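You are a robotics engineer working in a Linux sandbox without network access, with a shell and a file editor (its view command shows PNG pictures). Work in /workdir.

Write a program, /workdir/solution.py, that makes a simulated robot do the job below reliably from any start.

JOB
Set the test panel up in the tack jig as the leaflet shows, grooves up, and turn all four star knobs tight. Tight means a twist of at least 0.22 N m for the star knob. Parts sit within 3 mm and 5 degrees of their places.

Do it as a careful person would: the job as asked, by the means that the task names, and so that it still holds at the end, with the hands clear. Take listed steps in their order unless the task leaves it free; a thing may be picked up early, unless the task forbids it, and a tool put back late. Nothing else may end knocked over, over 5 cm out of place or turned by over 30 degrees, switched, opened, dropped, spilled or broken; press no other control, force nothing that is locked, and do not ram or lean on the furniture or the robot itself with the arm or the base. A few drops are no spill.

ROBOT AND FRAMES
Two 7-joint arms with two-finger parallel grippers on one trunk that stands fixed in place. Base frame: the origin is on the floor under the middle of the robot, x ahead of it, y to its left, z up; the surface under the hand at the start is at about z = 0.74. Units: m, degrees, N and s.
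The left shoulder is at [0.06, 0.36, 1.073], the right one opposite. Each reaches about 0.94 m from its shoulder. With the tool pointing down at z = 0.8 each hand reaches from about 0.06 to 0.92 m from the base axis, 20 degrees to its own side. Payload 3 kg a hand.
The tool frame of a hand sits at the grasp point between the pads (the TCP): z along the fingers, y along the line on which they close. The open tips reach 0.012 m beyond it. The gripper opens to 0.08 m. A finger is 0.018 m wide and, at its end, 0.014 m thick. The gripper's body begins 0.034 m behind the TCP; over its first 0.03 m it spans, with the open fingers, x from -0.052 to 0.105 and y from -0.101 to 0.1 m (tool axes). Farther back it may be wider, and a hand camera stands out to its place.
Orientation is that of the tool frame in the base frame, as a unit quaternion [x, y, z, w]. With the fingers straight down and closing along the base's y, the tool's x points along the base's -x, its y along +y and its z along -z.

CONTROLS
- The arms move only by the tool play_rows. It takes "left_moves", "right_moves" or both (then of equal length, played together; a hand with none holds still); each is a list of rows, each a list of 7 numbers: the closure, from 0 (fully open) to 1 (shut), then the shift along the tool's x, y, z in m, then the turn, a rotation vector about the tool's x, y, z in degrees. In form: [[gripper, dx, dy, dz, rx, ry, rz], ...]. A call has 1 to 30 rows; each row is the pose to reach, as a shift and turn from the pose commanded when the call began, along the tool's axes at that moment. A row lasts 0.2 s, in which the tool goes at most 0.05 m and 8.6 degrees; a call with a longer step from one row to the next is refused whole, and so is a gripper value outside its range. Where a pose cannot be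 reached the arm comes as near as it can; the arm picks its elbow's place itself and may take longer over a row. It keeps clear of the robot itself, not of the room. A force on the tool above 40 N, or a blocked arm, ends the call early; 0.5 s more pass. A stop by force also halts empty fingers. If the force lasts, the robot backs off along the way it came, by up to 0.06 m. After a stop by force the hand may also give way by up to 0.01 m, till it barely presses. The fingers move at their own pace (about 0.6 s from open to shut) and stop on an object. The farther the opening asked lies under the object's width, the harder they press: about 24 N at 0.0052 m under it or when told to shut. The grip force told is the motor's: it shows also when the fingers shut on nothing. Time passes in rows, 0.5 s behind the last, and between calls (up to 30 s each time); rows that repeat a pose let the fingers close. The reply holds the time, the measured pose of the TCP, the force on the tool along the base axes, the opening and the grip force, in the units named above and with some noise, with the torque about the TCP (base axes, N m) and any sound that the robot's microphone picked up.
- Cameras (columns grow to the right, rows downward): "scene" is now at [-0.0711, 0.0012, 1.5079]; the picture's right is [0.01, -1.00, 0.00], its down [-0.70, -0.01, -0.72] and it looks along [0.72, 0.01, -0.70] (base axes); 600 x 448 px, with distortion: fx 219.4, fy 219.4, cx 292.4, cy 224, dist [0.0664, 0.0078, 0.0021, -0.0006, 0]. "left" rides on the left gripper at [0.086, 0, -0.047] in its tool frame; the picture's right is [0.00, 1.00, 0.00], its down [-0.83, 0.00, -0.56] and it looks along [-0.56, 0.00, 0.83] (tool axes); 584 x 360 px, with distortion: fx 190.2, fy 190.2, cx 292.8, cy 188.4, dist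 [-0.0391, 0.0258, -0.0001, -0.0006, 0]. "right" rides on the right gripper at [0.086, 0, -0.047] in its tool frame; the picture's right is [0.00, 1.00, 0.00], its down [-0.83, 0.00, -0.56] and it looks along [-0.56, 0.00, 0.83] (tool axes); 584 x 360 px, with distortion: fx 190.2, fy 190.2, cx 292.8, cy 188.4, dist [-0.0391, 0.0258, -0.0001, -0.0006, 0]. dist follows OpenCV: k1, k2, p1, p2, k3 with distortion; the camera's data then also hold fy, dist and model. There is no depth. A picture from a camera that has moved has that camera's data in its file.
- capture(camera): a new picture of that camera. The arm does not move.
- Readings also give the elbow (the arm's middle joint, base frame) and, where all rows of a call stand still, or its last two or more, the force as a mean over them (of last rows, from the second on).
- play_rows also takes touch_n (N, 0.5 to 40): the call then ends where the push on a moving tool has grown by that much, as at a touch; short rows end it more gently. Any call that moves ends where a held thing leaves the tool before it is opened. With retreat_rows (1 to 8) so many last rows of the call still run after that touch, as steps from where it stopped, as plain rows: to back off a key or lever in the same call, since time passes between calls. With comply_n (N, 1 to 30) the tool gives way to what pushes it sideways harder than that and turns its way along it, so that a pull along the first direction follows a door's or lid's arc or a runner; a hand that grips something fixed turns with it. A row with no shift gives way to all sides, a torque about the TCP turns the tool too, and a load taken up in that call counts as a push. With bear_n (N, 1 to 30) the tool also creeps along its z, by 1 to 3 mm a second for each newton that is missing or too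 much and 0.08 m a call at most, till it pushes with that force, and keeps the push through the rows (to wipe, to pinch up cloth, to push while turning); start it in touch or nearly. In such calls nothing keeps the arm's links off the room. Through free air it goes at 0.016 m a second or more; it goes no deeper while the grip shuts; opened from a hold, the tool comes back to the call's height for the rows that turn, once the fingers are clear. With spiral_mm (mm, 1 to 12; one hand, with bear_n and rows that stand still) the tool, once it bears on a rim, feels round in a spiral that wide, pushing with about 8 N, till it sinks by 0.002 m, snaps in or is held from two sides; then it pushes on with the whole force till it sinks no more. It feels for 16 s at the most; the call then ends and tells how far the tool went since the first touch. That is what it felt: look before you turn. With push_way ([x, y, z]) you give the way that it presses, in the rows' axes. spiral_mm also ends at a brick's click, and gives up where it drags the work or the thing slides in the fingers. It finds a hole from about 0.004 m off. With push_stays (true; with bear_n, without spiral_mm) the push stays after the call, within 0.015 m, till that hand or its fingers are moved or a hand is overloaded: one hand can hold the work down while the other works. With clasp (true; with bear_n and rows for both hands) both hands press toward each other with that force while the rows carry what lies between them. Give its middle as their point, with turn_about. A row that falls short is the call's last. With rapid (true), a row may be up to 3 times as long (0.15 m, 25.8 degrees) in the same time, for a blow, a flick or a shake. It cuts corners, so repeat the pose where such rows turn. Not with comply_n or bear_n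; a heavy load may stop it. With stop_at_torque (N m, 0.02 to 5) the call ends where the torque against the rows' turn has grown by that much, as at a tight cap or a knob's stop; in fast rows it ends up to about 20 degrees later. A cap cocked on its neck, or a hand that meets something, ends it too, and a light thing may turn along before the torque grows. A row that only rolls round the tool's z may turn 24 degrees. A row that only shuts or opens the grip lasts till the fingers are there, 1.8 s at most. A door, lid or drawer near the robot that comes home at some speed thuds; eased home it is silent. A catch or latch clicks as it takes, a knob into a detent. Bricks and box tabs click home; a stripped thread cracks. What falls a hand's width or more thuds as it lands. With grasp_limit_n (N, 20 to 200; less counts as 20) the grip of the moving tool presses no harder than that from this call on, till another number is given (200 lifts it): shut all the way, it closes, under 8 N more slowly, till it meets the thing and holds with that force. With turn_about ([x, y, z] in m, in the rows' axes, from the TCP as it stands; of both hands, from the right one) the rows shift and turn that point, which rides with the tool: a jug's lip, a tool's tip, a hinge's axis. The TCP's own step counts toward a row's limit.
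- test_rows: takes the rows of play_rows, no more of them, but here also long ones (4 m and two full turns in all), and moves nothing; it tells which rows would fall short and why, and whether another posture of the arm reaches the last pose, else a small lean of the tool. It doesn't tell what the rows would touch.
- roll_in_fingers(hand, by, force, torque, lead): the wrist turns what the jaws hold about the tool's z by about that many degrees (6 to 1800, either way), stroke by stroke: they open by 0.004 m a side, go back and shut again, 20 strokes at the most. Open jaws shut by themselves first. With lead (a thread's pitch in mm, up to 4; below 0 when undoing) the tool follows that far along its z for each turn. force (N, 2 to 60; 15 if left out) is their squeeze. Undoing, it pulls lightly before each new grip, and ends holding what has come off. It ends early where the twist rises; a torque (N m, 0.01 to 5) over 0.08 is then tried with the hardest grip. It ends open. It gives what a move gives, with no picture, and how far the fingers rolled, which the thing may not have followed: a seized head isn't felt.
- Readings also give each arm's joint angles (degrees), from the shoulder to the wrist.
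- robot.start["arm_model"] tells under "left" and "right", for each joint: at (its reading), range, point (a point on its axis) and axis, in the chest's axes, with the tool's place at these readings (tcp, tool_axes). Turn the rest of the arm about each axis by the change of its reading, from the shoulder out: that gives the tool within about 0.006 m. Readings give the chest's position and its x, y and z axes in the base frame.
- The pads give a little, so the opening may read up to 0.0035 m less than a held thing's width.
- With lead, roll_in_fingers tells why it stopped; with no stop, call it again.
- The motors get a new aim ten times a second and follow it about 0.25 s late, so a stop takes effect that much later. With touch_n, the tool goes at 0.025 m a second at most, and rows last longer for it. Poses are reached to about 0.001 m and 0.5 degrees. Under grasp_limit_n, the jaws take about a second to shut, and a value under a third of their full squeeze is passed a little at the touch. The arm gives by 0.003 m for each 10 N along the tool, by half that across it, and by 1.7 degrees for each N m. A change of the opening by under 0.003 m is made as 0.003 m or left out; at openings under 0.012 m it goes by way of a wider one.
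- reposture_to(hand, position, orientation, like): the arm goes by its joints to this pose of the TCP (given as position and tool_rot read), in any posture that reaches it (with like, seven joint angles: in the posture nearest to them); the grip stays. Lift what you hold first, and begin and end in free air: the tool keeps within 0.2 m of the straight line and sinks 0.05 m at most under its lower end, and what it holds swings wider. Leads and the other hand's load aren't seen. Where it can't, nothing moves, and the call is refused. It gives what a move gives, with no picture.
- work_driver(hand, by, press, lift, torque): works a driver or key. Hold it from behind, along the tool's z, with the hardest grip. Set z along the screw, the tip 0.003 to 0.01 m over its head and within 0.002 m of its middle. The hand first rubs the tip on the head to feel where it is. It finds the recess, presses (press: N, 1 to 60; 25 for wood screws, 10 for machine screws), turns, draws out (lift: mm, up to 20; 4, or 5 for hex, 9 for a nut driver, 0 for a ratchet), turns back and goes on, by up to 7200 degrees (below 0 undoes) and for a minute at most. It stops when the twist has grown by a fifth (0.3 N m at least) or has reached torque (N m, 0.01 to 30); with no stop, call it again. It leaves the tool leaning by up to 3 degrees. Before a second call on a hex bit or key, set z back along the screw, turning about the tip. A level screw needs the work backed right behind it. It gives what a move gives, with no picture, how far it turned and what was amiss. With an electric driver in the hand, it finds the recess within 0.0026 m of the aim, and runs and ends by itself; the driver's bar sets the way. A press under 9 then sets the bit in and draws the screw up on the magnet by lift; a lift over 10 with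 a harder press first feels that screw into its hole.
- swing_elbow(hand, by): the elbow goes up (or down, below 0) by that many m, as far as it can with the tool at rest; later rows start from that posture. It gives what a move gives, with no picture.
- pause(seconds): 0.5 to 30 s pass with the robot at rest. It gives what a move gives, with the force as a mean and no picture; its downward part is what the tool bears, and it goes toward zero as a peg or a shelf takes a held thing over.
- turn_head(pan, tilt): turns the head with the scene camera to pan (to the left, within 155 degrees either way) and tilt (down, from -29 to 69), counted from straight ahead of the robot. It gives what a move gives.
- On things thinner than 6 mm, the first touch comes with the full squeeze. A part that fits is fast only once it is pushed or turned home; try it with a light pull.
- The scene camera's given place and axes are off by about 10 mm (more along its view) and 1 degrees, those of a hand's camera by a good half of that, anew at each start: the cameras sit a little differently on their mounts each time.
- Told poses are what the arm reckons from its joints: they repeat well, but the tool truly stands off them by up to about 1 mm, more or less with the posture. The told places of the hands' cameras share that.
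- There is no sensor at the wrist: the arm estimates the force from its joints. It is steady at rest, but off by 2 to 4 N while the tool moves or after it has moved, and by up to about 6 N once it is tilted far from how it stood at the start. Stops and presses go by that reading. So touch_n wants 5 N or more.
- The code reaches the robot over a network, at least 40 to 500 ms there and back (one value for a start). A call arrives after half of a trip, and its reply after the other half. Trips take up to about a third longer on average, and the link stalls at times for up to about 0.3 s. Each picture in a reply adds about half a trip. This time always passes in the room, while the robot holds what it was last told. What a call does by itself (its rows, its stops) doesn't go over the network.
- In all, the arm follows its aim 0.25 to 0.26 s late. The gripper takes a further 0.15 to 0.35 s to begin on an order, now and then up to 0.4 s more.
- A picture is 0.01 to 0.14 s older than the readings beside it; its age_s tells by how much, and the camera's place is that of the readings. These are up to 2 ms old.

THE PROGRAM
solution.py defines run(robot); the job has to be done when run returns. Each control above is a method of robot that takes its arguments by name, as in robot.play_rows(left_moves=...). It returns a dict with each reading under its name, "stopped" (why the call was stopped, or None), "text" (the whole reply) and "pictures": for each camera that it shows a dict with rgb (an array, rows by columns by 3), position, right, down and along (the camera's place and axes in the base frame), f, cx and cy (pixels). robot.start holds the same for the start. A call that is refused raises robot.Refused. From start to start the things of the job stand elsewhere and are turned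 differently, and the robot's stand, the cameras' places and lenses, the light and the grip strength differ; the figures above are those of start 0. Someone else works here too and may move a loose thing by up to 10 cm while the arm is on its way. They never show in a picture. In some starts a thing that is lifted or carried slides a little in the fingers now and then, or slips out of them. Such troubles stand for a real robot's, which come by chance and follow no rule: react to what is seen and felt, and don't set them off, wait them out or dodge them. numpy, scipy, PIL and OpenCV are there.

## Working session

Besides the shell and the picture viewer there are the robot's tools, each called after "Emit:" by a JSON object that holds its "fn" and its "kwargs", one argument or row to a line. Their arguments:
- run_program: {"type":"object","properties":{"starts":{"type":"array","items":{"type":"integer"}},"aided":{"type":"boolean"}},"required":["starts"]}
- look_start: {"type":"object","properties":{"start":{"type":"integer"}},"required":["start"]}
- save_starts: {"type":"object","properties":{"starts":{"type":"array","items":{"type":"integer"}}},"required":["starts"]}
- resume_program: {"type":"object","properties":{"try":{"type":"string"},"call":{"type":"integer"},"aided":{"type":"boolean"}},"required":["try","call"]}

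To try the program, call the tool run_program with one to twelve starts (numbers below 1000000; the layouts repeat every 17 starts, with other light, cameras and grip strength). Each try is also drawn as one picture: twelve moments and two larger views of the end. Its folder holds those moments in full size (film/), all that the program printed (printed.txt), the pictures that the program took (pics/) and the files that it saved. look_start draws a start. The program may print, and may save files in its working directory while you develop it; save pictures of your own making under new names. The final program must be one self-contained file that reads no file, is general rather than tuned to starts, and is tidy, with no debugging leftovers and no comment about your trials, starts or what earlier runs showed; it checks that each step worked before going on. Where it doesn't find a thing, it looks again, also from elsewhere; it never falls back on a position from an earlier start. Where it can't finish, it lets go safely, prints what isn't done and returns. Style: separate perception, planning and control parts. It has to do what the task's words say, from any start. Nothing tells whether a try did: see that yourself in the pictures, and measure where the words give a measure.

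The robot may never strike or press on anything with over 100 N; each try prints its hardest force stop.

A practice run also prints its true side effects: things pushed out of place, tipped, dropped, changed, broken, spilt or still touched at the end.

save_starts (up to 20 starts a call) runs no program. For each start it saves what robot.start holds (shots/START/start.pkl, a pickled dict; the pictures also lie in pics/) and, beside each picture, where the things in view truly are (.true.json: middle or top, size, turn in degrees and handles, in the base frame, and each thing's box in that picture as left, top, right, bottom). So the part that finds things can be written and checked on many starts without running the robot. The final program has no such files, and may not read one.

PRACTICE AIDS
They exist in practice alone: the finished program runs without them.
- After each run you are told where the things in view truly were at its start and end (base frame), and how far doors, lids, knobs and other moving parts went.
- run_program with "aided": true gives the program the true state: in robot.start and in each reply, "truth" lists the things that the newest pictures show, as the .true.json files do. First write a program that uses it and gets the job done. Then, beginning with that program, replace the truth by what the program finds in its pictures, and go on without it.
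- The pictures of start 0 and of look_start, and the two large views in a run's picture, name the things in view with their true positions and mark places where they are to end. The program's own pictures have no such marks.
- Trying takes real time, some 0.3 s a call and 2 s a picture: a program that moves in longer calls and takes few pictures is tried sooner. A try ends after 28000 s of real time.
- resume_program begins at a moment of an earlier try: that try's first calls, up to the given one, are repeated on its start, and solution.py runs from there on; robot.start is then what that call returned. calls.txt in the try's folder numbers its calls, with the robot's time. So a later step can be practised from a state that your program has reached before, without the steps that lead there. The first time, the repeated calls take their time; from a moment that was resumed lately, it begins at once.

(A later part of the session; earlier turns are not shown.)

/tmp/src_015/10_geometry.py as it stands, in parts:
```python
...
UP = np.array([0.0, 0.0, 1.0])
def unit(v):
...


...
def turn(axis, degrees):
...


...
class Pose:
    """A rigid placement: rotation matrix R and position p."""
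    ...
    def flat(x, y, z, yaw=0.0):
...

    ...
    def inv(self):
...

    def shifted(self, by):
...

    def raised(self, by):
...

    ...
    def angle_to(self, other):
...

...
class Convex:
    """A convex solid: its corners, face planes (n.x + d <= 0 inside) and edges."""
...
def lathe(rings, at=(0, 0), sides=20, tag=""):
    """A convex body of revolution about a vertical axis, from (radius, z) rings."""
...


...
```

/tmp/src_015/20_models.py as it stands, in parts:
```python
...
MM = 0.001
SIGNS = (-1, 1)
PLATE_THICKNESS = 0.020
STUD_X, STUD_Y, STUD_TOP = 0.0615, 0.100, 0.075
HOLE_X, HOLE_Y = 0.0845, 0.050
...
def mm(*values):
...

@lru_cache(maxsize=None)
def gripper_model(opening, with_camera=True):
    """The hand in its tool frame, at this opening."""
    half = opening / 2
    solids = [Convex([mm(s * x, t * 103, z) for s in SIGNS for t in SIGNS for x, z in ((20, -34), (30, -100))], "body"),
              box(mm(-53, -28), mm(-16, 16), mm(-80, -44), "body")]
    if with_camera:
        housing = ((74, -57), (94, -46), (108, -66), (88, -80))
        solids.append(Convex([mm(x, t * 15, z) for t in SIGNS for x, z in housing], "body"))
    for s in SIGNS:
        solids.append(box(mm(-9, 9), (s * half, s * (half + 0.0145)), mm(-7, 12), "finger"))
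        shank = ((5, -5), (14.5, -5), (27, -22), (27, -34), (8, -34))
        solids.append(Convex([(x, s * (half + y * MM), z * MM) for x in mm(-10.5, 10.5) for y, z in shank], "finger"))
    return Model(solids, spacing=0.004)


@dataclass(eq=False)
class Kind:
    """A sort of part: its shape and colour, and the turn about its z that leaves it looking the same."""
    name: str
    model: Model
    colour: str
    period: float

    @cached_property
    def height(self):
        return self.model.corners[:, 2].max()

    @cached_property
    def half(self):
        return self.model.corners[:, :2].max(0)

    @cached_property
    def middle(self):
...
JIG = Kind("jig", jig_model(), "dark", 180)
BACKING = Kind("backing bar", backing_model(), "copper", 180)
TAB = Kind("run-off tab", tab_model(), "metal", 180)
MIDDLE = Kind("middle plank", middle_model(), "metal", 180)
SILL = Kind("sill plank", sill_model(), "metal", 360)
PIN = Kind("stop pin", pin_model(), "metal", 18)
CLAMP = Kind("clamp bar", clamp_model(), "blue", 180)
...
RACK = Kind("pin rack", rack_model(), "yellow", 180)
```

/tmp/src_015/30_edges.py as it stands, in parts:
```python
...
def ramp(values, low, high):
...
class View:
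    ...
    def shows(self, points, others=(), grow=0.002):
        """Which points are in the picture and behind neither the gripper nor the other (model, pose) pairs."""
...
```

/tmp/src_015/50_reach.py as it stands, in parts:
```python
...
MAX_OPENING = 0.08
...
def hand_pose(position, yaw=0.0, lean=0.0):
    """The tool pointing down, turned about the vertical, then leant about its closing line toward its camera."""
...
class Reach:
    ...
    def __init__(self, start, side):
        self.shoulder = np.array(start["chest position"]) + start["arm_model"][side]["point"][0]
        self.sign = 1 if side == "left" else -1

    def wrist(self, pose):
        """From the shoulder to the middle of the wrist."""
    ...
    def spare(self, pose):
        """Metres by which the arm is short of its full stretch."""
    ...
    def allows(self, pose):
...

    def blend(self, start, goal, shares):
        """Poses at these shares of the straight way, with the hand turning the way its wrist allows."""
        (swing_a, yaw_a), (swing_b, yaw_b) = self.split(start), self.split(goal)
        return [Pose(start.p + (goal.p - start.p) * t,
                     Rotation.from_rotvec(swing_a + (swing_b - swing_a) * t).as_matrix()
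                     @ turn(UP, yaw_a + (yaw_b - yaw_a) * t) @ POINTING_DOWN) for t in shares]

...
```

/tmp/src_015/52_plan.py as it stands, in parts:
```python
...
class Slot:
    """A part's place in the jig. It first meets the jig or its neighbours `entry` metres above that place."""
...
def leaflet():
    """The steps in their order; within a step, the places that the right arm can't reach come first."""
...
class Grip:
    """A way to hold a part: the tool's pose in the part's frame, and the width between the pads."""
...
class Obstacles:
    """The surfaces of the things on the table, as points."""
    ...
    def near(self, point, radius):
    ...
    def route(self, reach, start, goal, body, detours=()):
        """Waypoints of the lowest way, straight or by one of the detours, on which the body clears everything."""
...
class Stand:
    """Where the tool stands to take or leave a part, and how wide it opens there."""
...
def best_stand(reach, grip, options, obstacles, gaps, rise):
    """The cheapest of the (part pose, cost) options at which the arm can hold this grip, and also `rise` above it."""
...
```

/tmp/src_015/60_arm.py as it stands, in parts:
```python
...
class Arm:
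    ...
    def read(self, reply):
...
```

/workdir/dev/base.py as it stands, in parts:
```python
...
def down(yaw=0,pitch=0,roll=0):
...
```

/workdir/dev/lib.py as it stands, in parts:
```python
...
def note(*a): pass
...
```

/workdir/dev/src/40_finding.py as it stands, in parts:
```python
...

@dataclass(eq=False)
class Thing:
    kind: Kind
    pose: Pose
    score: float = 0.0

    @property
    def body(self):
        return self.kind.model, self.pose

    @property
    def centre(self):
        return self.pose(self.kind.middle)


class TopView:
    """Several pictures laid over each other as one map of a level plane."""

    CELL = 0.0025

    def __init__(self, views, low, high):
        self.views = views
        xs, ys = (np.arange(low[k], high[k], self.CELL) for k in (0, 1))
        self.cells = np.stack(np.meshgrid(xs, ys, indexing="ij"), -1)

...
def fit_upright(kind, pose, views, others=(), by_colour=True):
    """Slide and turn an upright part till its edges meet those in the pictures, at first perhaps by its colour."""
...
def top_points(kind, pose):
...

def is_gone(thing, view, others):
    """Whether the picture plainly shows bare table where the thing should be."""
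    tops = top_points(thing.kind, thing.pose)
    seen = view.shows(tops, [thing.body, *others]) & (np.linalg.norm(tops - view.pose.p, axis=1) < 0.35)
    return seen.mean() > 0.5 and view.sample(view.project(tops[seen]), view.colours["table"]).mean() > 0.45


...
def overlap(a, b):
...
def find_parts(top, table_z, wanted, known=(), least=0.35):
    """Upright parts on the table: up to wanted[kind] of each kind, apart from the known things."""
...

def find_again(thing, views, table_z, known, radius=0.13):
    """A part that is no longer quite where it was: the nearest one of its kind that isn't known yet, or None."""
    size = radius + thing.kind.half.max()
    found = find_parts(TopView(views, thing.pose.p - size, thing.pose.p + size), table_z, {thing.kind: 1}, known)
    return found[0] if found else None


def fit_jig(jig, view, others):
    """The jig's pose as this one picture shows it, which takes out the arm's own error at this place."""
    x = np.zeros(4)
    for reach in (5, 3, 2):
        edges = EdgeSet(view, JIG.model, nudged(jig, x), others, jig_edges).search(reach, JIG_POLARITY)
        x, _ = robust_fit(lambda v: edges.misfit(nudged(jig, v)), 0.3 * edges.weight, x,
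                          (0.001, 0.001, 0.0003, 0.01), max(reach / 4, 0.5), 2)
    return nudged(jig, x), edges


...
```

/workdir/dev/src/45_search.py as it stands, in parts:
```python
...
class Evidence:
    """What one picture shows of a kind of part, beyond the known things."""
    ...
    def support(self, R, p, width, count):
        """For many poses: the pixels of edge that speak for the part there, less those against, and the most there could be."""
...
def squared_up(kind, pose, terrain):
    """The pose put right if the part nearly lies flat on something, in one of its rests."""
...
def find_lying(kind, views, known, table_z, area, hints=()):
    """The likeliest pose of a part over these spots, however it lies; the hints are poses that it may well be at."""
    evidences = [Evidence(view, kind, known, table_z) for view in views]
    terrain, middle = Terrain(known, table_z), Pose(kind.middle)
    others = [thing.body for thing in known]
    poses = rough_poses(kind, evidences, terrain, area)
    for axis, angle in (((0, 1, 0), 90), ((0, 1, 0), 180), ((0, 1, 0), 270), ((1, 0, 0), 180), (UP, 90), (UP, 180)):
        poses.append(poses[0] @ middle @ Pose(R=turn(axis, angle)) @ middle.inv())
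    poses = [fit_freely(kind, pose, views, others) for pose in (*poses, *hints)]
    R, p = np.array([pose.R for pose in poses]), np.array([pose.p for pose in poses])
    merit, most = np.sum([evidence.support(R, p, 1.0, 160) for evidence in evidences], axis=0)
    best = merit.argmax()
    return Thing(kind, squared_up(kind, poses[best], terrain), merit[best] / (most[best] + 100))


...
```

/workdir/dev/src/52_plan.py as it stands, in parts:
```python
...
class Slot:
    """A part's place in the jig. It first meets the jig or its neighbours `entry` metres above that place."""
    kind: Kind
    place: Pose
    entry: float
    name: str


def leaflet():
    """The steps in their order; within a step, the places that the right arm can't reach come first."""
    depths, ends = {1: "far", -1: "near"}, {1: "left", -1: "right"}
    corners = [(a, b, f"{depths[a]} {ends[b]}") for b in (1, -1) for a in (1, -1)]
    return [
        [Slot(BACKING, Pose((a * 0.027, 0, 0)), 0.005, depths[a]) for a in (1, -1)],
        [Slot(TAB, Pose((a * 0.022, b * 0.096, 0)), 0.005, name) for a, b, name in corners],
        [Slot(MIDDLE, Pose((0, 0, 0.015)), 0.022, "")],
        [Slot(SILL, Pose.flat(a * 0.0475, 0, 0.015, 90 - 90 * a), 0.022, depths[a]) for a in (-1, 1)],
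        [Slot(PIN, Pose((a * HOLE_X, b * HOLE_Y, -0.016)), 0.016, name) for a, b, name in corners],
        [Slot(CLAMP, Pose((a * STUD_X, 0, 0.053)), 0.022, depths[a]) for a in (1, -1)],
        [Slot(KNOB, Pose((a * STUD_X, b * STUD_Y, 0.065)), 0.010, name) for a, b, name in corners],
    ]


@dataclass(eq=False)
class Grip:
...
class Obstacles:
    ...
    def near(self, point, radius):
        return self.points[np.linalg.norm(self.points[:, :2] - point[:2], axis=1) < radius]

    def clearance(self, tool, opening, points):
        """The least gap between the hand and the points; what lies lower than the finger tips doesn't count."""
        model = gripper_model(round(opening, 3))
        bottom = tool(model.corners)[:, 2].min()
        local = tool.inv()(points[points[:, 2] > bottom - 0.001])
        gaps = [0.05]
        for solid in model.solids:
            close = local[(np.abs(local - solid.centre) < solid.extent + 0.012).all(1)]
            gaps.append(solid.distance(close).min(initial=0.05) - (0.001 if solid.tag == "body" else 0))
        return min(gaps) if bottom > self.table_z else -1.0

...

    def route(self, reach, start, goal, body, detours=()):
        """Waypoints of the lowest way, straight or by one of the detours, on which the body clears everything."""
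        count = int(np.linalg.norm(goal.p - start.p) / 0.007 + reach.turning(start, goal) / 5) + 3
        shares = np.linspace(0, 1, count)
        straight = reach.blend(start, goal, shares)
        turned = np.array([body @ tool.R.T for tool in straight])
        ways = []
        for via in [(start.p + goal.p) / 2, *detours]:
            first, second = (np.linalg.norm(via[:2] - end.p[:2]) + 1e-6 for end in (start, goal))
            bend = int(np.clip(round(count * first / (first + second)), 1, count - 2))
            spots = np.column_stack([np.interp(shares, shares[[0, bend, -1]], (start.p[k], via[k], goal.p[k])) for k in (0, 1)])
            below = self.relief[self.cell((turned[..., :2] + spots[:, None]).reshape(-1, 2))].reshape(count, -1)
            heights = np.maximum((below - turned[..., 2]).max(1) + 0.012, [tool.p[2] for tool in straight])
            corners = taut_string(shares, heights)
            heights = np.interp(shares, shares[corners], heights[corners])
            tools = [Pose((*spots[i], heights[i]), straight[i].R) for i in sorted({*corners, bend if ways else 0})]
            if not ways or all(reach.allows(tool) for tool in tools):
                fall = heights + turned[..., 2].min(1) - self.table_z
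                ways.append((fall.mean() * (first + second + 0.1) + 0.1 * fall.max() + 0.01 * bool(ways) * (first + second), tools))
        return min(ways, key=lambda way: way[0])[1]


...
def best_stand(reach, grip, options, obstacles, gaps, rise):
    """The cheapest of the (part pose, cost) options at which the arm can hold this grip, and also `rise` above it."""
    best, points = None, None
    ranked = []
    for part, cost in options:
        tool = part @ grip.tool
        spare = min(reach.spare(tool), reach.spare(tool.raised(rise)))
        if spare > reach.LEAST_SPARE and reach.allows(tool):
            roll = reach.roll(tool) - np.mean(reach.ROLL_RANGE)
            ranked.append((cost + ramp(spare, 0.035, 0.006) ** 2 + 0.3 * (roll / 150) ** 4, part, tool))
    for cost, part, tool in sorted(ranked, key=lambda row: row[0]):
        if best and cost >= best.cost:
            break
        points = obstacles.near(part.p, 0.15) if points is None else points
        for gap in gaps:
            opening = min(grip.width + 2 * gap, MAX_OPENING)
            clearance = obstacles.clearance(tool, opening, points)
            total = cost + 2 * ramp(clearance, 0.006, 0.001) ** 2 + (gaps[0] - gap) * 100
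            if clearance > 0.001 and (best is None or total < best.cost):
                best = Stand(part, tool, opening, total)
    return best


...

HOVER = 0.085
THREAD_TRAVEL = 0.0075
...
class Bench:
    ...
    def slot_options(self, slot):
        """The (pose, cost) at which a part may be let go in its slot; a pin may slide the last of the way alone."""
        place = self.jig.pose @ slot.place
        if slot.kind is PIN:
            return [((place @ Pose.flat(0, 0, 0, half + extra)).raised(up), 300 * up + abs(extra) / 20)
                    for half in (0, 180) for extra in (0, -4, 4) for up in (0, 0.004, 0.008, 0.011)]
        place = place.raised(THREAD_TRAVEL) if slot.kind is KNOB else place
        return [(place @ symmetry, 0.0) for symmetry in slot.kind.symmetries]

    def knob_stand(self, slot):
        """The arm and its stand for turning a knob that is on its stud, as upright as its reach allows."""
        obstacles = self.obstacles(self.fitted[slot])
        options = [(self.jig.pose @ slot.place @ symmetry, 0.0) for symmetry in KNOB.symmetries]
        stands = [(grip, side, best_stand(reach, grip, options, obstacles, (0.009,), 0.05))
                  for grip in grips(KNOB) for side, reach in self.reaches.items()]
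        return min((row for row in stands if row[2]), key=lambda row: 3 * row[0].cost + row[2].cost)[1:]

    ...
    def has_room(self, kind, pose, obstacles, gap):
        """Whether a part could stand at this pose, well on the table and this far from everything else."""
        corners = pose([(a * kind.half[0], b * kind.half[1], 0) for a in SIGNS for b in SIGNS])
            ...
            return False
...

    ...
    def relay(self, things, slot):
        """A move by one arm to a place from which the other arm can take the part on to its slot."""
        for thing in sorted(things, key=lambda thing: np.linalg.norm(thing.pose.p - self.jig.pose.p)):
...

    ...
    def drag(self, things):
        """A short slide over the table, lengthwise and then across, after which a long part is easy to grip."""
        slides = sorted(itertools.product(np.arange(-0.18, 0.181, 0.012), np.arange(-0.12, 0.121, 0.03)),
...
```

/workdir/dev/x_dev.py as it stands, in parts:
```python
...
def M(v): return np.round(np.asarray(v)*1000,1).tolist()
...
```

```bash
cd /workdir/dev; cp -r src old/src_016; python - <<'EOF'
import re
p='src/20_models.py'; s=open(p).read()
s=s.replace('''def gripper_model(opening, with_camera=True):
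    """The hand in its tool frame, at this opening."""''','''def gripper_model(opening, whole=True):
    """The hand in its tool frame, at this opening; whole, it includes its camera and the wrist."""''')
s=s.replace('''    if with_camera:
        housing = ((74, -57), (94, -46), (108, -66), (88, -80))
        solids.append(Convex([mm(x, t * 15, z) for t in SIGNS for x, z in housing], "body"))
''','''    if whole:
        housing = ((74, -57), (94, -46), (108, -66), (88, -80))
        solids.append(Convex([mm(x, t * 15, z) for t in SIGNS for x, z in housing], "body"))
        solids.append(lathe(mm((48, -100), (80, -200)), sides=8, tag="body"))
''')
open(p,'w').write(s)

p='src/40_finding.py'; s=open(p).read()
s=s.replace('''class Thing:
    kind: Kind
    pose: Pose
    score: float = 0.0
''','''class Thing:
    """A part at a pose, how well pictures showed it there, and whether that was from close by and several sides."""
    kind: Kind
    pose: Pose
    score: float = 0.0
    sure: bool = False
''')
s=s.replace('''        return self.pose(self.kind.middle)

''','''        return self.pose(self.kind.middle)

    @property
    def is_upright(self):
        return self.pose.tilt < 3

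    def distance_to(self, pose):
        """How far the part would have to move at any point to be at this pose, or at one that looks the same."""
        corners = self.kind.model.corners
        return min(np.linalg.norm((self.pose @ symmetry)(corners) - pose(corners), axis=1).max() for symmetry in self.kind.symmetries)

''',1)
a=s.index('def find_again'); b=s.index('def fit_jig')
s=s[:a]+s[b:]
s=s.replace('''def is_gone(thing''','''def refit(kind, pose, views, others):
    """An upright part that should be about at this pose, as the pictures show it."""
    return max((fit_upright(kind, pose, views, others, by_colour) for by_colour in (True, False)), key=lambda fit: fit.score)


def is_in_sight(thing, views, others):
    """Whether at least two pictures show most of the thing's top from close by."""
    tops = top_points(thing.kind, thing.pose)
    return sum((view.shows(tops, [thing.body, *others]) & (np.linalg.norm(tops - view.pose.p, axis=1) < 0.3)).mean() > 0.6
               for view in views) >= 2


def is_gone(thing''')
open(p,'w').write(s)

p='src/45_search.py'; s=open(p).read()
s=s.replace('''    return Thing(kind, squared_up(kind, poses[best], terrain), merit[best] / (most[best] + 100))
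''','''    found = Thing(kind, poses[best], merit[best] / (most[best] + 100))
    found.pose = next((hint for hint in hints if found.distance_to(hint) < 0.003), None) or squared_up(kind, found.pose, terrain)
    return found


def identify(kind, views, known, table_z, area, hints):
    """The likeliest part of this kind over these spots; it scores higher if the search for upright parts finds the same."""
    top = TopView(views, area.min(0) - kind.half.max(), area.max(0) + kind.half.max())
    standing = find_parts(top, table_z, {kind: 1}, known)
    if kind is PIN:
        standing = [pin for pin in standing if any(other.kind is RACK and overlap(other, pin) for other in known)]
    found = find_lying(kind, views, known, table_z, area, [thing.pose for thing in standing] + hints)
    found.score += 0.08 * any(found.distance_to(thing.pose) < 0.003 for thing in standing)
    return found


def offset_in_grip(thing, view, known, table_z):
    """How far along the pads a part that has just been gripped lies from where it should."""
    shifts = MM * np.arange(-1, 1, 0.02) * (thing.kind.half.max() / MM + 10)
    p = thing.pose.p + shifts[:, None] * unit(view.tool.R[:, 0] * (1, 1, 0))
    merit, most = Evidence(view, thing.kind, known, table_z).support(np.tile(thing.pose.R, (len(p), 1, 1)), p, 1.5, 160)
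    merit = merit / (most.mean() + 1)
    note('  grip', M(shifts[merit.argmax()]), round(merit.max(), 2), round(merit[np.abs(shifts) < 0.004].max(), 2))
    return abs(shifts[(merit + 0.02 * (np.abs(shifts) < 0.004)).argmax()])
''')
open(p,'w').write(s)

p='src/50_reach.py'; s=open(p).read()
s=s.replace('''        self.sign = 1 if side == "left" else -1
''','''        self.sign = 1 if side == "left" else -1
        self.failed = []
''')
s=s.replace('''    def blend(self''','''    def effort(self, pose):
        """A cost for standing at this pose: near the stretch, near the wrist's stop, or where a move has failed."""
        roll = self.roll(pose) - np.mean(self.ROLL_RANGE)
        failures = sum(np.linalg.norm(pose.p - other.p) < 0.02 and pose.angle_to(other) < 5 for other in self.failed)
        return ramp(self.spare(pose), 0.035, 0.006) ** 2 + 0.3 * (roll / 150) ** 4 + failures

    def drawn_in(self, pose, spare):
        """The pose, moved level toward the shoulder till the arm has this much to spare."""
        way = unit((self.shoulder - pose.p) * (1, 1, 0))
        for _ in range(4):
            pose = pose.shifted(way * max(spare - self.spare(pose), 0))
        return pose

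    def bearing(self, point):
        return float(np.degrees(np.arctan2(*(point - self.shoulder)[1::-1])))

    def blend(self''')
open(p,'w').write(s)

s=open('src/52_plan.py').read()
a=s.index('HOVER = 0.085')
head=s[:a]
head=head.replace('''@lru_cache(maxsize=None)
def presses''','''@lru_cache(maxsize=None)
def pinches(kind):
    """Grips from all round, for a part that may lie any way. Each closes along one of the part's axes, through a point."""
    X, Y, Z = 0, 1, 2
    lines = {TAB: [(X, 26, (0, y, z)) for y in (0, 4) for z in (18, 25, 11)] + [(Y, 30, (x, 0, z)) for x in (0, 4) for z in (18, 25, 11)]
             + [(Z, 37, (0, 0, 18.5))],
             PIN: [(X, 22, (0, 0, z)) for z in (32, 24, 40)] + [(Z, 51, (0, 0, 25.5))],
             KNOB: [(axis, width, (0, 0, z)) for axis, width in ((Y, 34), (X, 40)) for z in (18, 22)] + [(Z, 26, (0, 0, 13))],
             BACKING: [(axis, width, (0, y, 7.5)) for axis, width in ((X, 18), (Z, 15)) for y in (0, -20, 20)],
             CLAMP: [(axis, width, (0, y, 6)) for axis, width in ((X, 22), (Z, 12)) for y in (0, -20, 20)],
             MIDDLE: [(axis, width, (x, y, z)) for axis, width, x, z in ((X, 54, 0, 6), (X, 44, 0, 18), (Z, 22, 12, 11)) for y in (0, -20, 20)],
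             SILL: [(axis, width, (x, y, z)) for y in (0, -20, 20) for axis, width, x, z
                    in ((X, 22, 14, 29), (X, 50, 0, 16), (Z, 38, 14, 19), (Z, 22, -12, 11))]}[kind]
    made = []
    for (axis, width, point), angle, depth, sign in itertools.product(lines, range(0, 360, 10), (2.5, 5.5, 8.5), SIGNS):
        across = sign * np.eye(3)[axis]
        ahead = turn(across, angle) @ np.roll(across, 1)
        tool = Pose(mm(*point) - depth * MM * ahead, np.column_stack([np.cross(across, ahead), across, ahead]))
        made.append(Grip(tool, width * MM, np.sum((tool((0, 0, 0.0025)) - kind.middle) ** 2) / 0.02 ** 2 + (depth - 2.5) / 8))
    return made


def slant_cost(grip, part, table_z):
    """How awkward a grip is with the part at this pose; infinite where the hand leans too far or meets the table."""
    across, ahead = part.R[2] @ grip.tool.R[:, 1:]
    if ahead > -0.55 or abs(across) > 0.42:
        return np.inf
    gap = (part @ grip.tool)(gripper_model(round(grip.width + 0.012, 3)).corners)[:, 2].min() - table_z
    return 2 * (1 - ahead ** 2) + 20 * across ** 2 + ramp(gap, 0.005, 0.0015) if gap > 0.0015 else np.inf


@lru_cache(maxsize=None)
def presses''')
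head=head.replace('''    def clearance(self, tool, opening, points):
        """The least gap between the hand and the points; what lies lower than the finger tips doesn't count."""
        model = gripper_model(round(opening, 3))
''','''    def clearance(self, tool, opening):
        """The least gap between the hand and the things; what lies lower than the finger tips doesn't count."""
        model, points = gripper_model(round(opening, 3)), self.near(tool((0, 0, -0.08)), 0.17)
''')
head=head.replace('''        return self.points[np.linalg.norm(self.points[:, :2] - point[:2], axis=1) < radius]
''','''        return self.points[(np.abs(self.points[:, 0] - point[0]) < radius) & (np.abs(self.points[:, 1] - point[1]) < radius)]
''')
head=head.replace('''    def route(self, reach, start, goal, body, detours=()):
        """Waypoints of the lowest way, straight or by one of the detours, on which the body clears everything."""''','''    def route(self, reach, start, goal, body, margin, detours=()):
        """Waypoints of the lowest way, straight or by one of the detours, on which the body clears everything."""''')
head=head.replace('.max(1) + 0.012, [tool','.max(1) + margin, [tool')
head=head.replace('''        return min(ways, key=lambda way: way[0])[1]
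''','''        return [reach.drawn_in(tool, reach.LEAST_SPARE - 0.001) for tool in min(ways, key=lambda way: way[0])[1]]
''')
a=head.index('    best, points = None, None'); b=head.index('@dataclass(eq=False)\nclass Transfer')
head=head[:a]+'''    best, ranked = None, []
    for part, cost in options:
        tool = part @ grip.tool
        if reach.allows(tool) and reach.spare(tool.raised(rise)) > reach.LEAST_SPARE:
            ranked.append((cost + reach.effort(tool), part, tool))
    for cost, part, tool in sorted(ranked, key=lambda row: row[0]):
        for gap in gaps:
            least = cost + (gaps[0] - gap) * 100
            if best is None or least < best.cost:
                opening = min(grip.width + 2 * gap, MAX_OPENING)
                clearance = obstacles.clearance(tool, opening)
                total = least + 2 * ramp(clearance, 0.006, 0.001) ** 2
                if clearance > 0.001 and (best is None or total < best.cost):
                    best = Stand(part, tool, opening, total)
    return best
'''
open('src/52_plan.py','w').write(head)
EOF
cat > src/54_bench.py <<'EOF'
# ======================================================================
# Planning: what is where, and what to do next
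# ======================================================================

HOVER = 0.085
THREAD_TRAVEL = 0.0075
TAKING_GAPS = (0.008, 0.005, 0.003)


@dataclass(eq=False)
class Transfer:
    """A part is taken up and left in a slot or, with no slot, on the table."""
    side: str
    thing: Thing
    grip: Grip
    take: Stand
    leave: Stand
    slot: Slot = None

    @property
    def cost(self):
        return self.grip.cost + self.take.cost + self.leave.cost


@dataclass(eq=False)
class Drag:
    """A part is slid over the table under the finger tips, by these shifts from where it lies."""
    side: str
    thing: Thing
    press: Grip
    shifts: list


def alike(kind, pose):
    """The (pose, cost) options that all look like the part at this pose."""
    return [(pose @ symmetry, 0.0) for symmetry in kind.symmetries]


class Bench:
    """What is known of the table: the jig, the loose things, the parts in their slots and those that are missing."""

    def __init__(self, reaches, jig, outline):
        self.reaches, self.outline = reaches, outline
        self.jig = Thing(JIG, jig)
        self.table_z = jig.p[2] - PLATE_THICKNESS
        self.slots = leaflet()
        self.loose, self.missing, self.fitted = [], [], {}
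        self.detours = jig([(x, y, 0) for x, y in itertools.product((-0.15, -0.1, 0, 0.1), (-0.16, -0.05, 0, 0.05, 0.16))
                            if x == -0.15 or abs(y) > 0.1])

    def things(self, without=None):
        return [thing for thing in (self.jig, *self.loose, *self.fitted.values()) if thing is not without]

    def bodies(self, without=None):
        return [thing.body for thing in self.things(without)]

    def obstacles(self, without=None):
        return Obstacles(self.things(without), self.table_z)

    def open_slots(self):
        return [slot for slot in self.slots if slot not in self.fitted]

    def forget(self, thing):
        self.loose = [other for other in self.loose if other is not thing]
        self.missing = [other for other in self.missing if other is not thing]
        self.fitted = {slot: other for slot, other in self.fitted.items() if other is not thing}

    def doubt(self, thing):
        """Book a thing as missing; its pose then only tells where to look first."""
        self.forget(thing)
        self.missing.append(thing)

    def enter(self, thing):
        """Book a thing that has been found: in an open slot if it sits there, else as loose."""
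        for slot in self.open_slots():
            place = self.jig.pose @ slot.place
            rise = np.clip(thing.pose.p[2] - place.p[2], 0, THREAD_TRAVEL) * (slot.kind is KNOB)
            place = Pose(place.p + UP * rise, thing.pose.R if slot.kind is KNOB and thing.is_upright else place.R)
            if slot.kind is thing.kind and thing.distance_to(place) < 0.0035:
                self.fitted[slot] = Thing(slot.kind, place)
                return
        self.loose.append(thing)

    def is_astray(self, thing):
        """Whether a loose part has fallen over, or lies on the jig or on something else."""
        on_jig = (np.abs(self.jig.pose.inv()(thing.pose(thing.kind.model.cloud))[:, :2]) < JIG.half - 0.003).all(1).any()
        return thing.kind is not RACK and (on_jig or not thing.is_upright or thing.pose.p[2] > self.table_z + 0.007)

    def inset(self, point):
        """How far inside the table's edge a point lies."""
        return cv2.pointPolygonTest(self.outline, (float(point[0]), float(point[1])), True)

    def nearest_side(self, point):
        return min(self.reaches, key=lambda side: np.linalg.norm(self.reaches[side].shoulder - point))

    def area(self, centre, radius):
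        """Spots round the centre, 4 mm apart, that are on the table and not far beyond the arms' reach."""
        spots = centre[:2] + np.stack(np.meshgrid(*[np.arange(-radius, radius, 0.004)] * 2), -1).reshape(-1, 2)
        distances = np.min([np.linalg.norm(spots - reach.shoulder[:2], axis=1) for reach in self.reaches.values()], axis=0)
        spots = spots[(np.linalg.norm(spots - centre[:2], axis=1) < radius) & (distances < 0.92)]
        return spots[np.array([self.inset(spot) > 0 for spot in spots], bool)]

    def search_places(self):
        """Places from which, taken together, all of the table within reach can be seen closely."""
        return [self.jig.pose((x, y, 0)) for x in (-0.13, 0.07) for y in (-0.48, -0.25, 0, 0.23, 0.44)]

    def viewpoints(self, side, point):
        """Tool poses from which the hand's camera sees a place from several sides, clear of the leaflet behind the jig."""
        reach, obstacles = self.reaches[side], self.obstacles()
        point = point - self.jig.pose.R[:, 0] * max(self.jig.pose.inv()(point)[0] - 0.085, 0)
        height = max(self.table_z + 0.135, obstacles.near(point, 0.06)[:, 2].max(initial=0) + 0.06)
        poses = [reach.drawn_in(hand_pose((*point[:2], height), reach.bearing(point) + reach.sign * yaw, lean), 0.02)
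                 for yaw, lean in ((70, 0), (0, 10), (-90, 0), (-180, -20))]
        return [pose for pose in poses if reach.allows(pose)]

    def slot_options(self, slot):
        """The (pose, cost) at which a part may be let go in its slot; a pin may slide the last of the way alone."""
        place = self.jig.pose @ slot.place
        if slot.kind is PIN:
            return [((place @ Pose.flat(0, 0, 0, half + extra)).raised(up), 300 * up + abs(extra) / 20)
                    for half in (0, 180) for extra in (0, -4, 4) for up in (0, 0.004, 0.008, 0.011)]
        return alike(slot.kind, place.raised(THREAD_TRAVEL) if slot.kind is KNOB else place)

    def knob_stand(self, slot):
        """The arm and its stand for turning a knob that is on its stud, as upright as its reach allows."""
        obstacles, options = self.obstacles(self.fitted[slot]), alike(KNOB, self.jig.pose @ slot.place)
        stands = [(grip, side, best_stand(reach, grip, options, obstacles, (0.009,), 0.05))
                  for grip in grips(KNOB) for side, reach in self.reaches.items()]
        return min((row for row in stands if row[2]), key=lambda row: 3 * row[0].cost + row[2].cost, default=(None,) * 3)[1:]

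    def has_room(self, kind, pose, obstacles, gap):
        """Whether a part could stand at this pose, well on the table and this far from everything else."""
        if min(self.inset(pose((a * kind.half[0], b * kind.half[1], 0))) for a in SIGNS for b in SIGNS) < 0.012:
            return False
        local = pose.inv()(obstacles.near(pose.p, 0.2))[:, :2]
        return not (np.abs(local) < kind.half + gap).all(1).any()

    def free_spots(self, thing, sides, count):
        """Free poses on the table that these arms reach well: before the jig for both arms, beside it for one."""
        obstacles, spots = self.obstacles(thing), []
        wanted = (-0.17, 0) if len(sides) == 2 else (-0.06, self.reaches[sides[0]].sign * 0.27)
        offsets = sorted(itertools.product(np.arange(-0.2, 0.08, 0.015), np.arange(-0.51, 0.52, 0.03)),
                         key=lambda offset: np.linalg.norm(np.subtract(offset, wanted)))
        for gap, offset in itertools.product((0.035, 0.02) if len(sides) == 2 else (0.06, 0.035, 0.02), offsets):
            pose = self.jig.pose @ Pose((*offset, -PLATE_THICKNESS))
            if (all(self.reaches[side].spare(hand_pose(pose.p + UP * 0.02)) > 0.03 for side in sides)
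                    and all(np.linalg.norm(pose.p - spot.p) > 0.028 for spot in spots)
                    and self.has_room(thing.kind, pose, obstacles, gap)):
                spots.append(pose)
                if len(spots) == count:
                    break
        return spots

    def next_move(self, slot):
        """The next move toward filling this slot, or None. Parts that are astray are seen to first."""
        for thing in sorted(filter(self.is_astray, self.loose), key=lambda thing: -thing.centre[2]):
            move = (thing.kind is slot.kind and thing.is_upright and self.fit([thing], slot)) or self.tidy(thing)
            if move:
                return move
        things = [thing for thing in self.loose if thing.kind is slot.kind and thing.is_upright]
        return (self.fit(things, slot) or self.relay(things, slot) or self.drag(things)
                or next(filter(None, map(self.tidy, things)), None))

    def fit(self, things, slot):
        return self.transfer(things, self.slot_options(slot), slot)

    def transfer(self, things, options, slot=None):
        """The cheapest way to move one of these upright things to one of the (pose, cost) options, or None."""
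        best = None
        for thing in things:
            obstacles = self.obstacles(thing)
            for grip, (side, reach) in itertools.product(sorted(grips(thing.kind), key=lambda grip: grip.cost), self.reaches.items()):
                if best and grip.cost >= best.cost:
                    break
                take = best_stand(reach, grip, alike(thing.kind, thing.pose), obstacles, TAKING_GAPS, HOVER)
                leave = take and best_stand(reach, grip, options, obstacles, (0.0025,) if slot else (0.005, 0.0025), 0.06)
                if leave and (best is None or grip.cost + take.cost + leave.cost < best.cost):
                    best = Transfer(side, thing, grip, take, leave, slot)
        return best

    def relay(self, things, slot):
        """A move by one arm to a place from which the other arm can take the part on to its slot."""
        for thing in sorted(things, key=lambda thing: np.linalg.norm(thing.pose.p - self.jig.pose.p)):
            for spot in self.free_spots(thing, tuple(self.reaches), 4):
                first = self.transfer([thing], alike(thing.kind, spot))
                if first and self.could_go_on(thing, first.leave.part, slot):
                    return first
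        return None

    def could_go_on(self, thing, pose, slot):
        before, thing.pose = thing.pose, pose
        onward = self.fit([thing], slot)
        thing.pose = before
        return bool(onward)

    def lay_by(self, plan):
        """Stands at which the part of a transfer that has failed can be put down again."""
        options = [option for spot in self.free_spots(plan.thing, (plan.side,), 4) for option in alike(plan.thing.kind, spot)]
        aside = plan.slot and best_stand(self.reaches[plan.side], plan.grip, options, self.obstacles(plan.thing), (0.005,), 0.06)
        return [aside, plan.take] if aside else [plan.take]

    def tidy(self, thing):
        """A move that sets a part down on a free spot: upright if that can be done, else as nearly so as it can."""
        kind, obstacles = thing.kind, self.obstacles(thing)
        spots = {side: self.free_spots(thing, (side,), 5) for side in self.reaches}
        takes = {grip: options for grip in pinches(kind) if (options := slants(grip, kind, thing.pose, self.table_z))}
        for rest in sorted(kind.rests, key=lambda rest: rest.tilt):
            ways = [(grip.cost + options[0][1] + leaves[0][1], grip, *leaves[0]) for grip, options in takes.items()
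                    if (leaves := slants(grip, kind, rest, 0))]
            best = None
            for (least, grip, lying, cost), side in itertools.product(sorted(ways, key=lambda way: way[0])[:150], self.reaches):
                if best and least + 0.5 >= best.cost:
                    break
                take = best_stand(self.reaches[side], grip, takes[grip], obstacles, TAKING_GAPS, HOVER)
                if take and self.comes_down_clear(thing, grip, take):
                    options = [(spot @ Pose.flat(0, 0, 0, yaw) @ lying, cost + 0.1 * rank)
                               for rank, spot in enumerate(spots[side]) for yaw in resting_yaws(kind, lying)]
                    leave = best_stand(self.reaches[side], grip, options, obstacles, (0.006,), 0.06)
                    if leave and (best is None or grip.cost + take.cost + leave.cost < best.cost):
                        best = Transfer(side, thing, grip, take, leave)
            if best:
                return best
        return None

    def comes_down_clear(self, thing, grip, stand):
        """Whether the open hand can sink to this stand past all overhangs, and shut with only its pads on the part."""
        everything, itself = self.obstacles(), Obstacles([thing], self.table_z)
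        return (itself.clearance(stand.tool, grip.width + 0.005) > 0.0005
                and all(everything.clearance(stand.tool.raised(rise), stand.opening) > 0.001 for rise in (0, 0.006, 0.012, 0.02, 0.03)))

    def drag(self, things):
        """A short slide over the table, lengthwise and then across, after which a long part is easy to grip."""
        slides = sorted(itertools.product(np.arange(-0.18, 0.181, 0.012), np.arange(-0.12, 0.121, 0.03)),
                        key=lambda v: abs(v[0]) + 1.5 * abs(v[1]))
        for limit, thing in itertools.product((0.3, 1.0, 2.5), [t for t in things if t.kind.is_long and not self.is_astray(t)]):
            obstacles, side = self.obstacles(thing), self.nearest_side(thing.pose.p)
            reach, grip = self.reaches[side], min(grips(thing.kind), key=lambda grip: grip.cost)
            for across, along in slides:
                shifts = [thing.pose.R @ (0, along, 0), thing.pose.R @ (across, along, 0)]
                stand = best_stand(reach, grip, alike(thing.kind, thing.pose.shifted(shifts[1])), obstacles, TAKING_GAPS[:1], HOVER)
                if stand is None or stand.cost > limit or np.linalg.norm(shifts[1]) < 0.01:
                    continue
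                way = [*np.linspace(np.zeros(3), shifts[0], 5), *np.linspace(*shifts, 12)]
                if not all(self.has_room(thing.kind, thing.pose.shifted(v), obstacles, min(0.006, np.linalg.norm(v) / 3 - 0.002)) for v in way):
                    continue
                for press in sorted(presses(thing.kind), key=lambda press: press.cost):
                    stands = (best_stand(reach, press, [(thing.pose.shifted(v), 0.0)], obstacles, (0.0,), 0.05) for v in way)
                    if all(stand and stand.cost < 2.5 for stand in stands):
                        return Drag(side, thing, press, shifts)
        return None
EOF
python - <<'EOF'
p='/workdir/dev/src/52_plan.py'; s=open(p).read()
a=s.index('def slant_cost'); b=s.index('@lru_cache(maxsize=None)\ndef presses')
s=s[:a]+'''def slants(grip, kind, pose, table_z):
    """The (pose, cost) options, best first, at which this grip holds a part that lies so, with the hand clear of the table."""
    options = []
    for symmetry in kind.symmetries:
        across, ahead = pose.R[2] @ symmetry.R @ grip.tool.R[:, 1:]
        if ahead < -0.55 and abs(across) < 0.42:
            gap = (pose @ symmetry @ grip.tool)(gripper_model(round(grip.width + 0.012, 3)).corners)[:, 2].min() - table_z
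            if gap > 0.0015:
                options.append((pose @ symmetry, 2 * (1 - ahead ** 2) + 20 * across ** 2 + ramp(gap, 0.005, 0.0015)))
    return sorted(options, key=lambda option: option[1])


def resting_yaws(kind, lying):
    """The yaws at which to put a part down. On its side it is to lie crosswise, as the hand leans best to the left or right."""
    if kind.is_long:
        return 0, 180
    foot = np.degrees(np.arctan2(lying.R[1, 2], lying.R[0, 2]))
    return np.arange(0, 360, 30) if lying.tilt < 3 else np.array([70, 90, 110, -70, -90, -110]) - foot


'''+s[b:]
a=s.index('def leaflet'); b=s.index('@dataclass(eq=False)\nclass Grip')
s=s[:a]+'''def leaflet():
    """The slots in the order of the leaflet's steps; within a step, those that the right arm can't reach come first."""
    depths, ends = {1: "far ", -1: "near "}, {1: "left ", -1: "right "}
    corners = [(a, b, depths[a] + ends[b]) for b in (1, -1) for a in (1, -1)]
    return [
        *(Slot(BACKING, Pose((a * 0.027, 0, 0)), 0.005, depths[a]) for a in (1, -1)),
        *(Slot(TAB, Pose((a * 0.022, b * 0.096, 0)), 0.005, where) for a, b, where in corners),
        Slot(MIDDLE, Pose((0, 0, 0.015)), 0.022, ""),
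        *(Slot(SILL, Pose.flat(a * 0.0475, 0, 0.015, 90 - 90 * a), 0.022, depths[a]) for a in (-1, 1)),
        *(Slot(PIN, Pose((a * HOLE_X, b * HOLE_Y, -0.016)), 0.016, where) for a, b, where in corners),
        *(Slot(CLAMP, Pose((a * STUD_X, 0, 0.053)), 0.022, depths[a]) for a in (1, -1)),
        *(Slot(KNOB, Pose((a * STUD_X, b * STUD_Y, 0.065)), 0.010, where) for a, b, where in corners),
    ]


'''+s[b:]
s=s.replace('''    entry: float
    name: str
''','''    entry: float
    where: str

    def __str__(self):
        return f"the {self.where}{self.kind.name}"
''')
open(p,'w').write(s)
EOF
ls /workdir/runs/014_start3 /workdir/runs/014_start3/*.pkl; cat t_plan.py | head -40
```

```text
/workdir/runs/014_start3/log.pkl
/workdir/runs/014_start3/s0.pkl
/workdir/runs/014_start3/s1.pkl
/workdir/runs/014_start3/s2.pkl
/workdir/runs/014_start3/s3.pkl

/workdir/runs/014_start3:
calls.txt
film
film.png
log.pkl
notes.txt
pics
printed.txt
s0.pkl
s1.pkl
s2.pkl
s3.pkl
solution.py
trace.txt
from ld import *
import time,sys
k=int(sys.argv[1])
cv=calviews(k); st,log=load(k)
th=[Thing(kk,p) for kk,p in cv[-1][3]]
th+=[Thing(KNOB,Pose.flat(.6+.05*i,-.47,.74)) for i in range(3)]
B=Bench({s:Reach(st,s) for s in('left','right')},Pose.flat(.755,.05,.76),th)
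def desc(p):
    r=B.reaches[p.side]
    lean=lambda T:np.degrees(np.arcsin(T.R[2,0]))
    return f"{p.side} at {p.thing.pose.p[:2].round(2)} cost {p.grip.cost:.1f}+{p.take.cost:.1f}+{p.leave.cost:.1f} grip {(p.grip.tool.p*1000).round()} up {lean(p.leave.tool):.0f} yaw {r.split(p.take.tool)[1]:.0f}->{r.split(p.leave.tool)[1]:.0f} spare {r.spare(p.take.tool)*1000:.0f},{r.spare(p.leave.tool)*1000:.0f} open {p.take.opening*1000:.0f}"
for step in leaflet():
    for slot in step:
        t=time.time()
        cand=[x for x in B.loose if x.kind is slot.kind]
        pl=B.transfers(cand,B.slot_options(slot))
        place=B.jig.pose@slot.place
        if not pl:
            x=cand[0]; old=x.pose; x.pose=Pose.flat(.585,.1,.74)
            pl=B.transfers([x],B.slot_options(slot)); print('  relay',end='')
        print(slot.kind.name[:5],slot.name,desc(pl[0]) if pl else None,f'raise {(pl[0].leave.part.p-place.p)[2]*1000:.0f}' if pl else '',round(time.time()-t,1))
        x=pl[0].thing if pl else cand[0]
        B.loose.remove(x); B.fitted[slot]=Thing(slot.kind,place)
```

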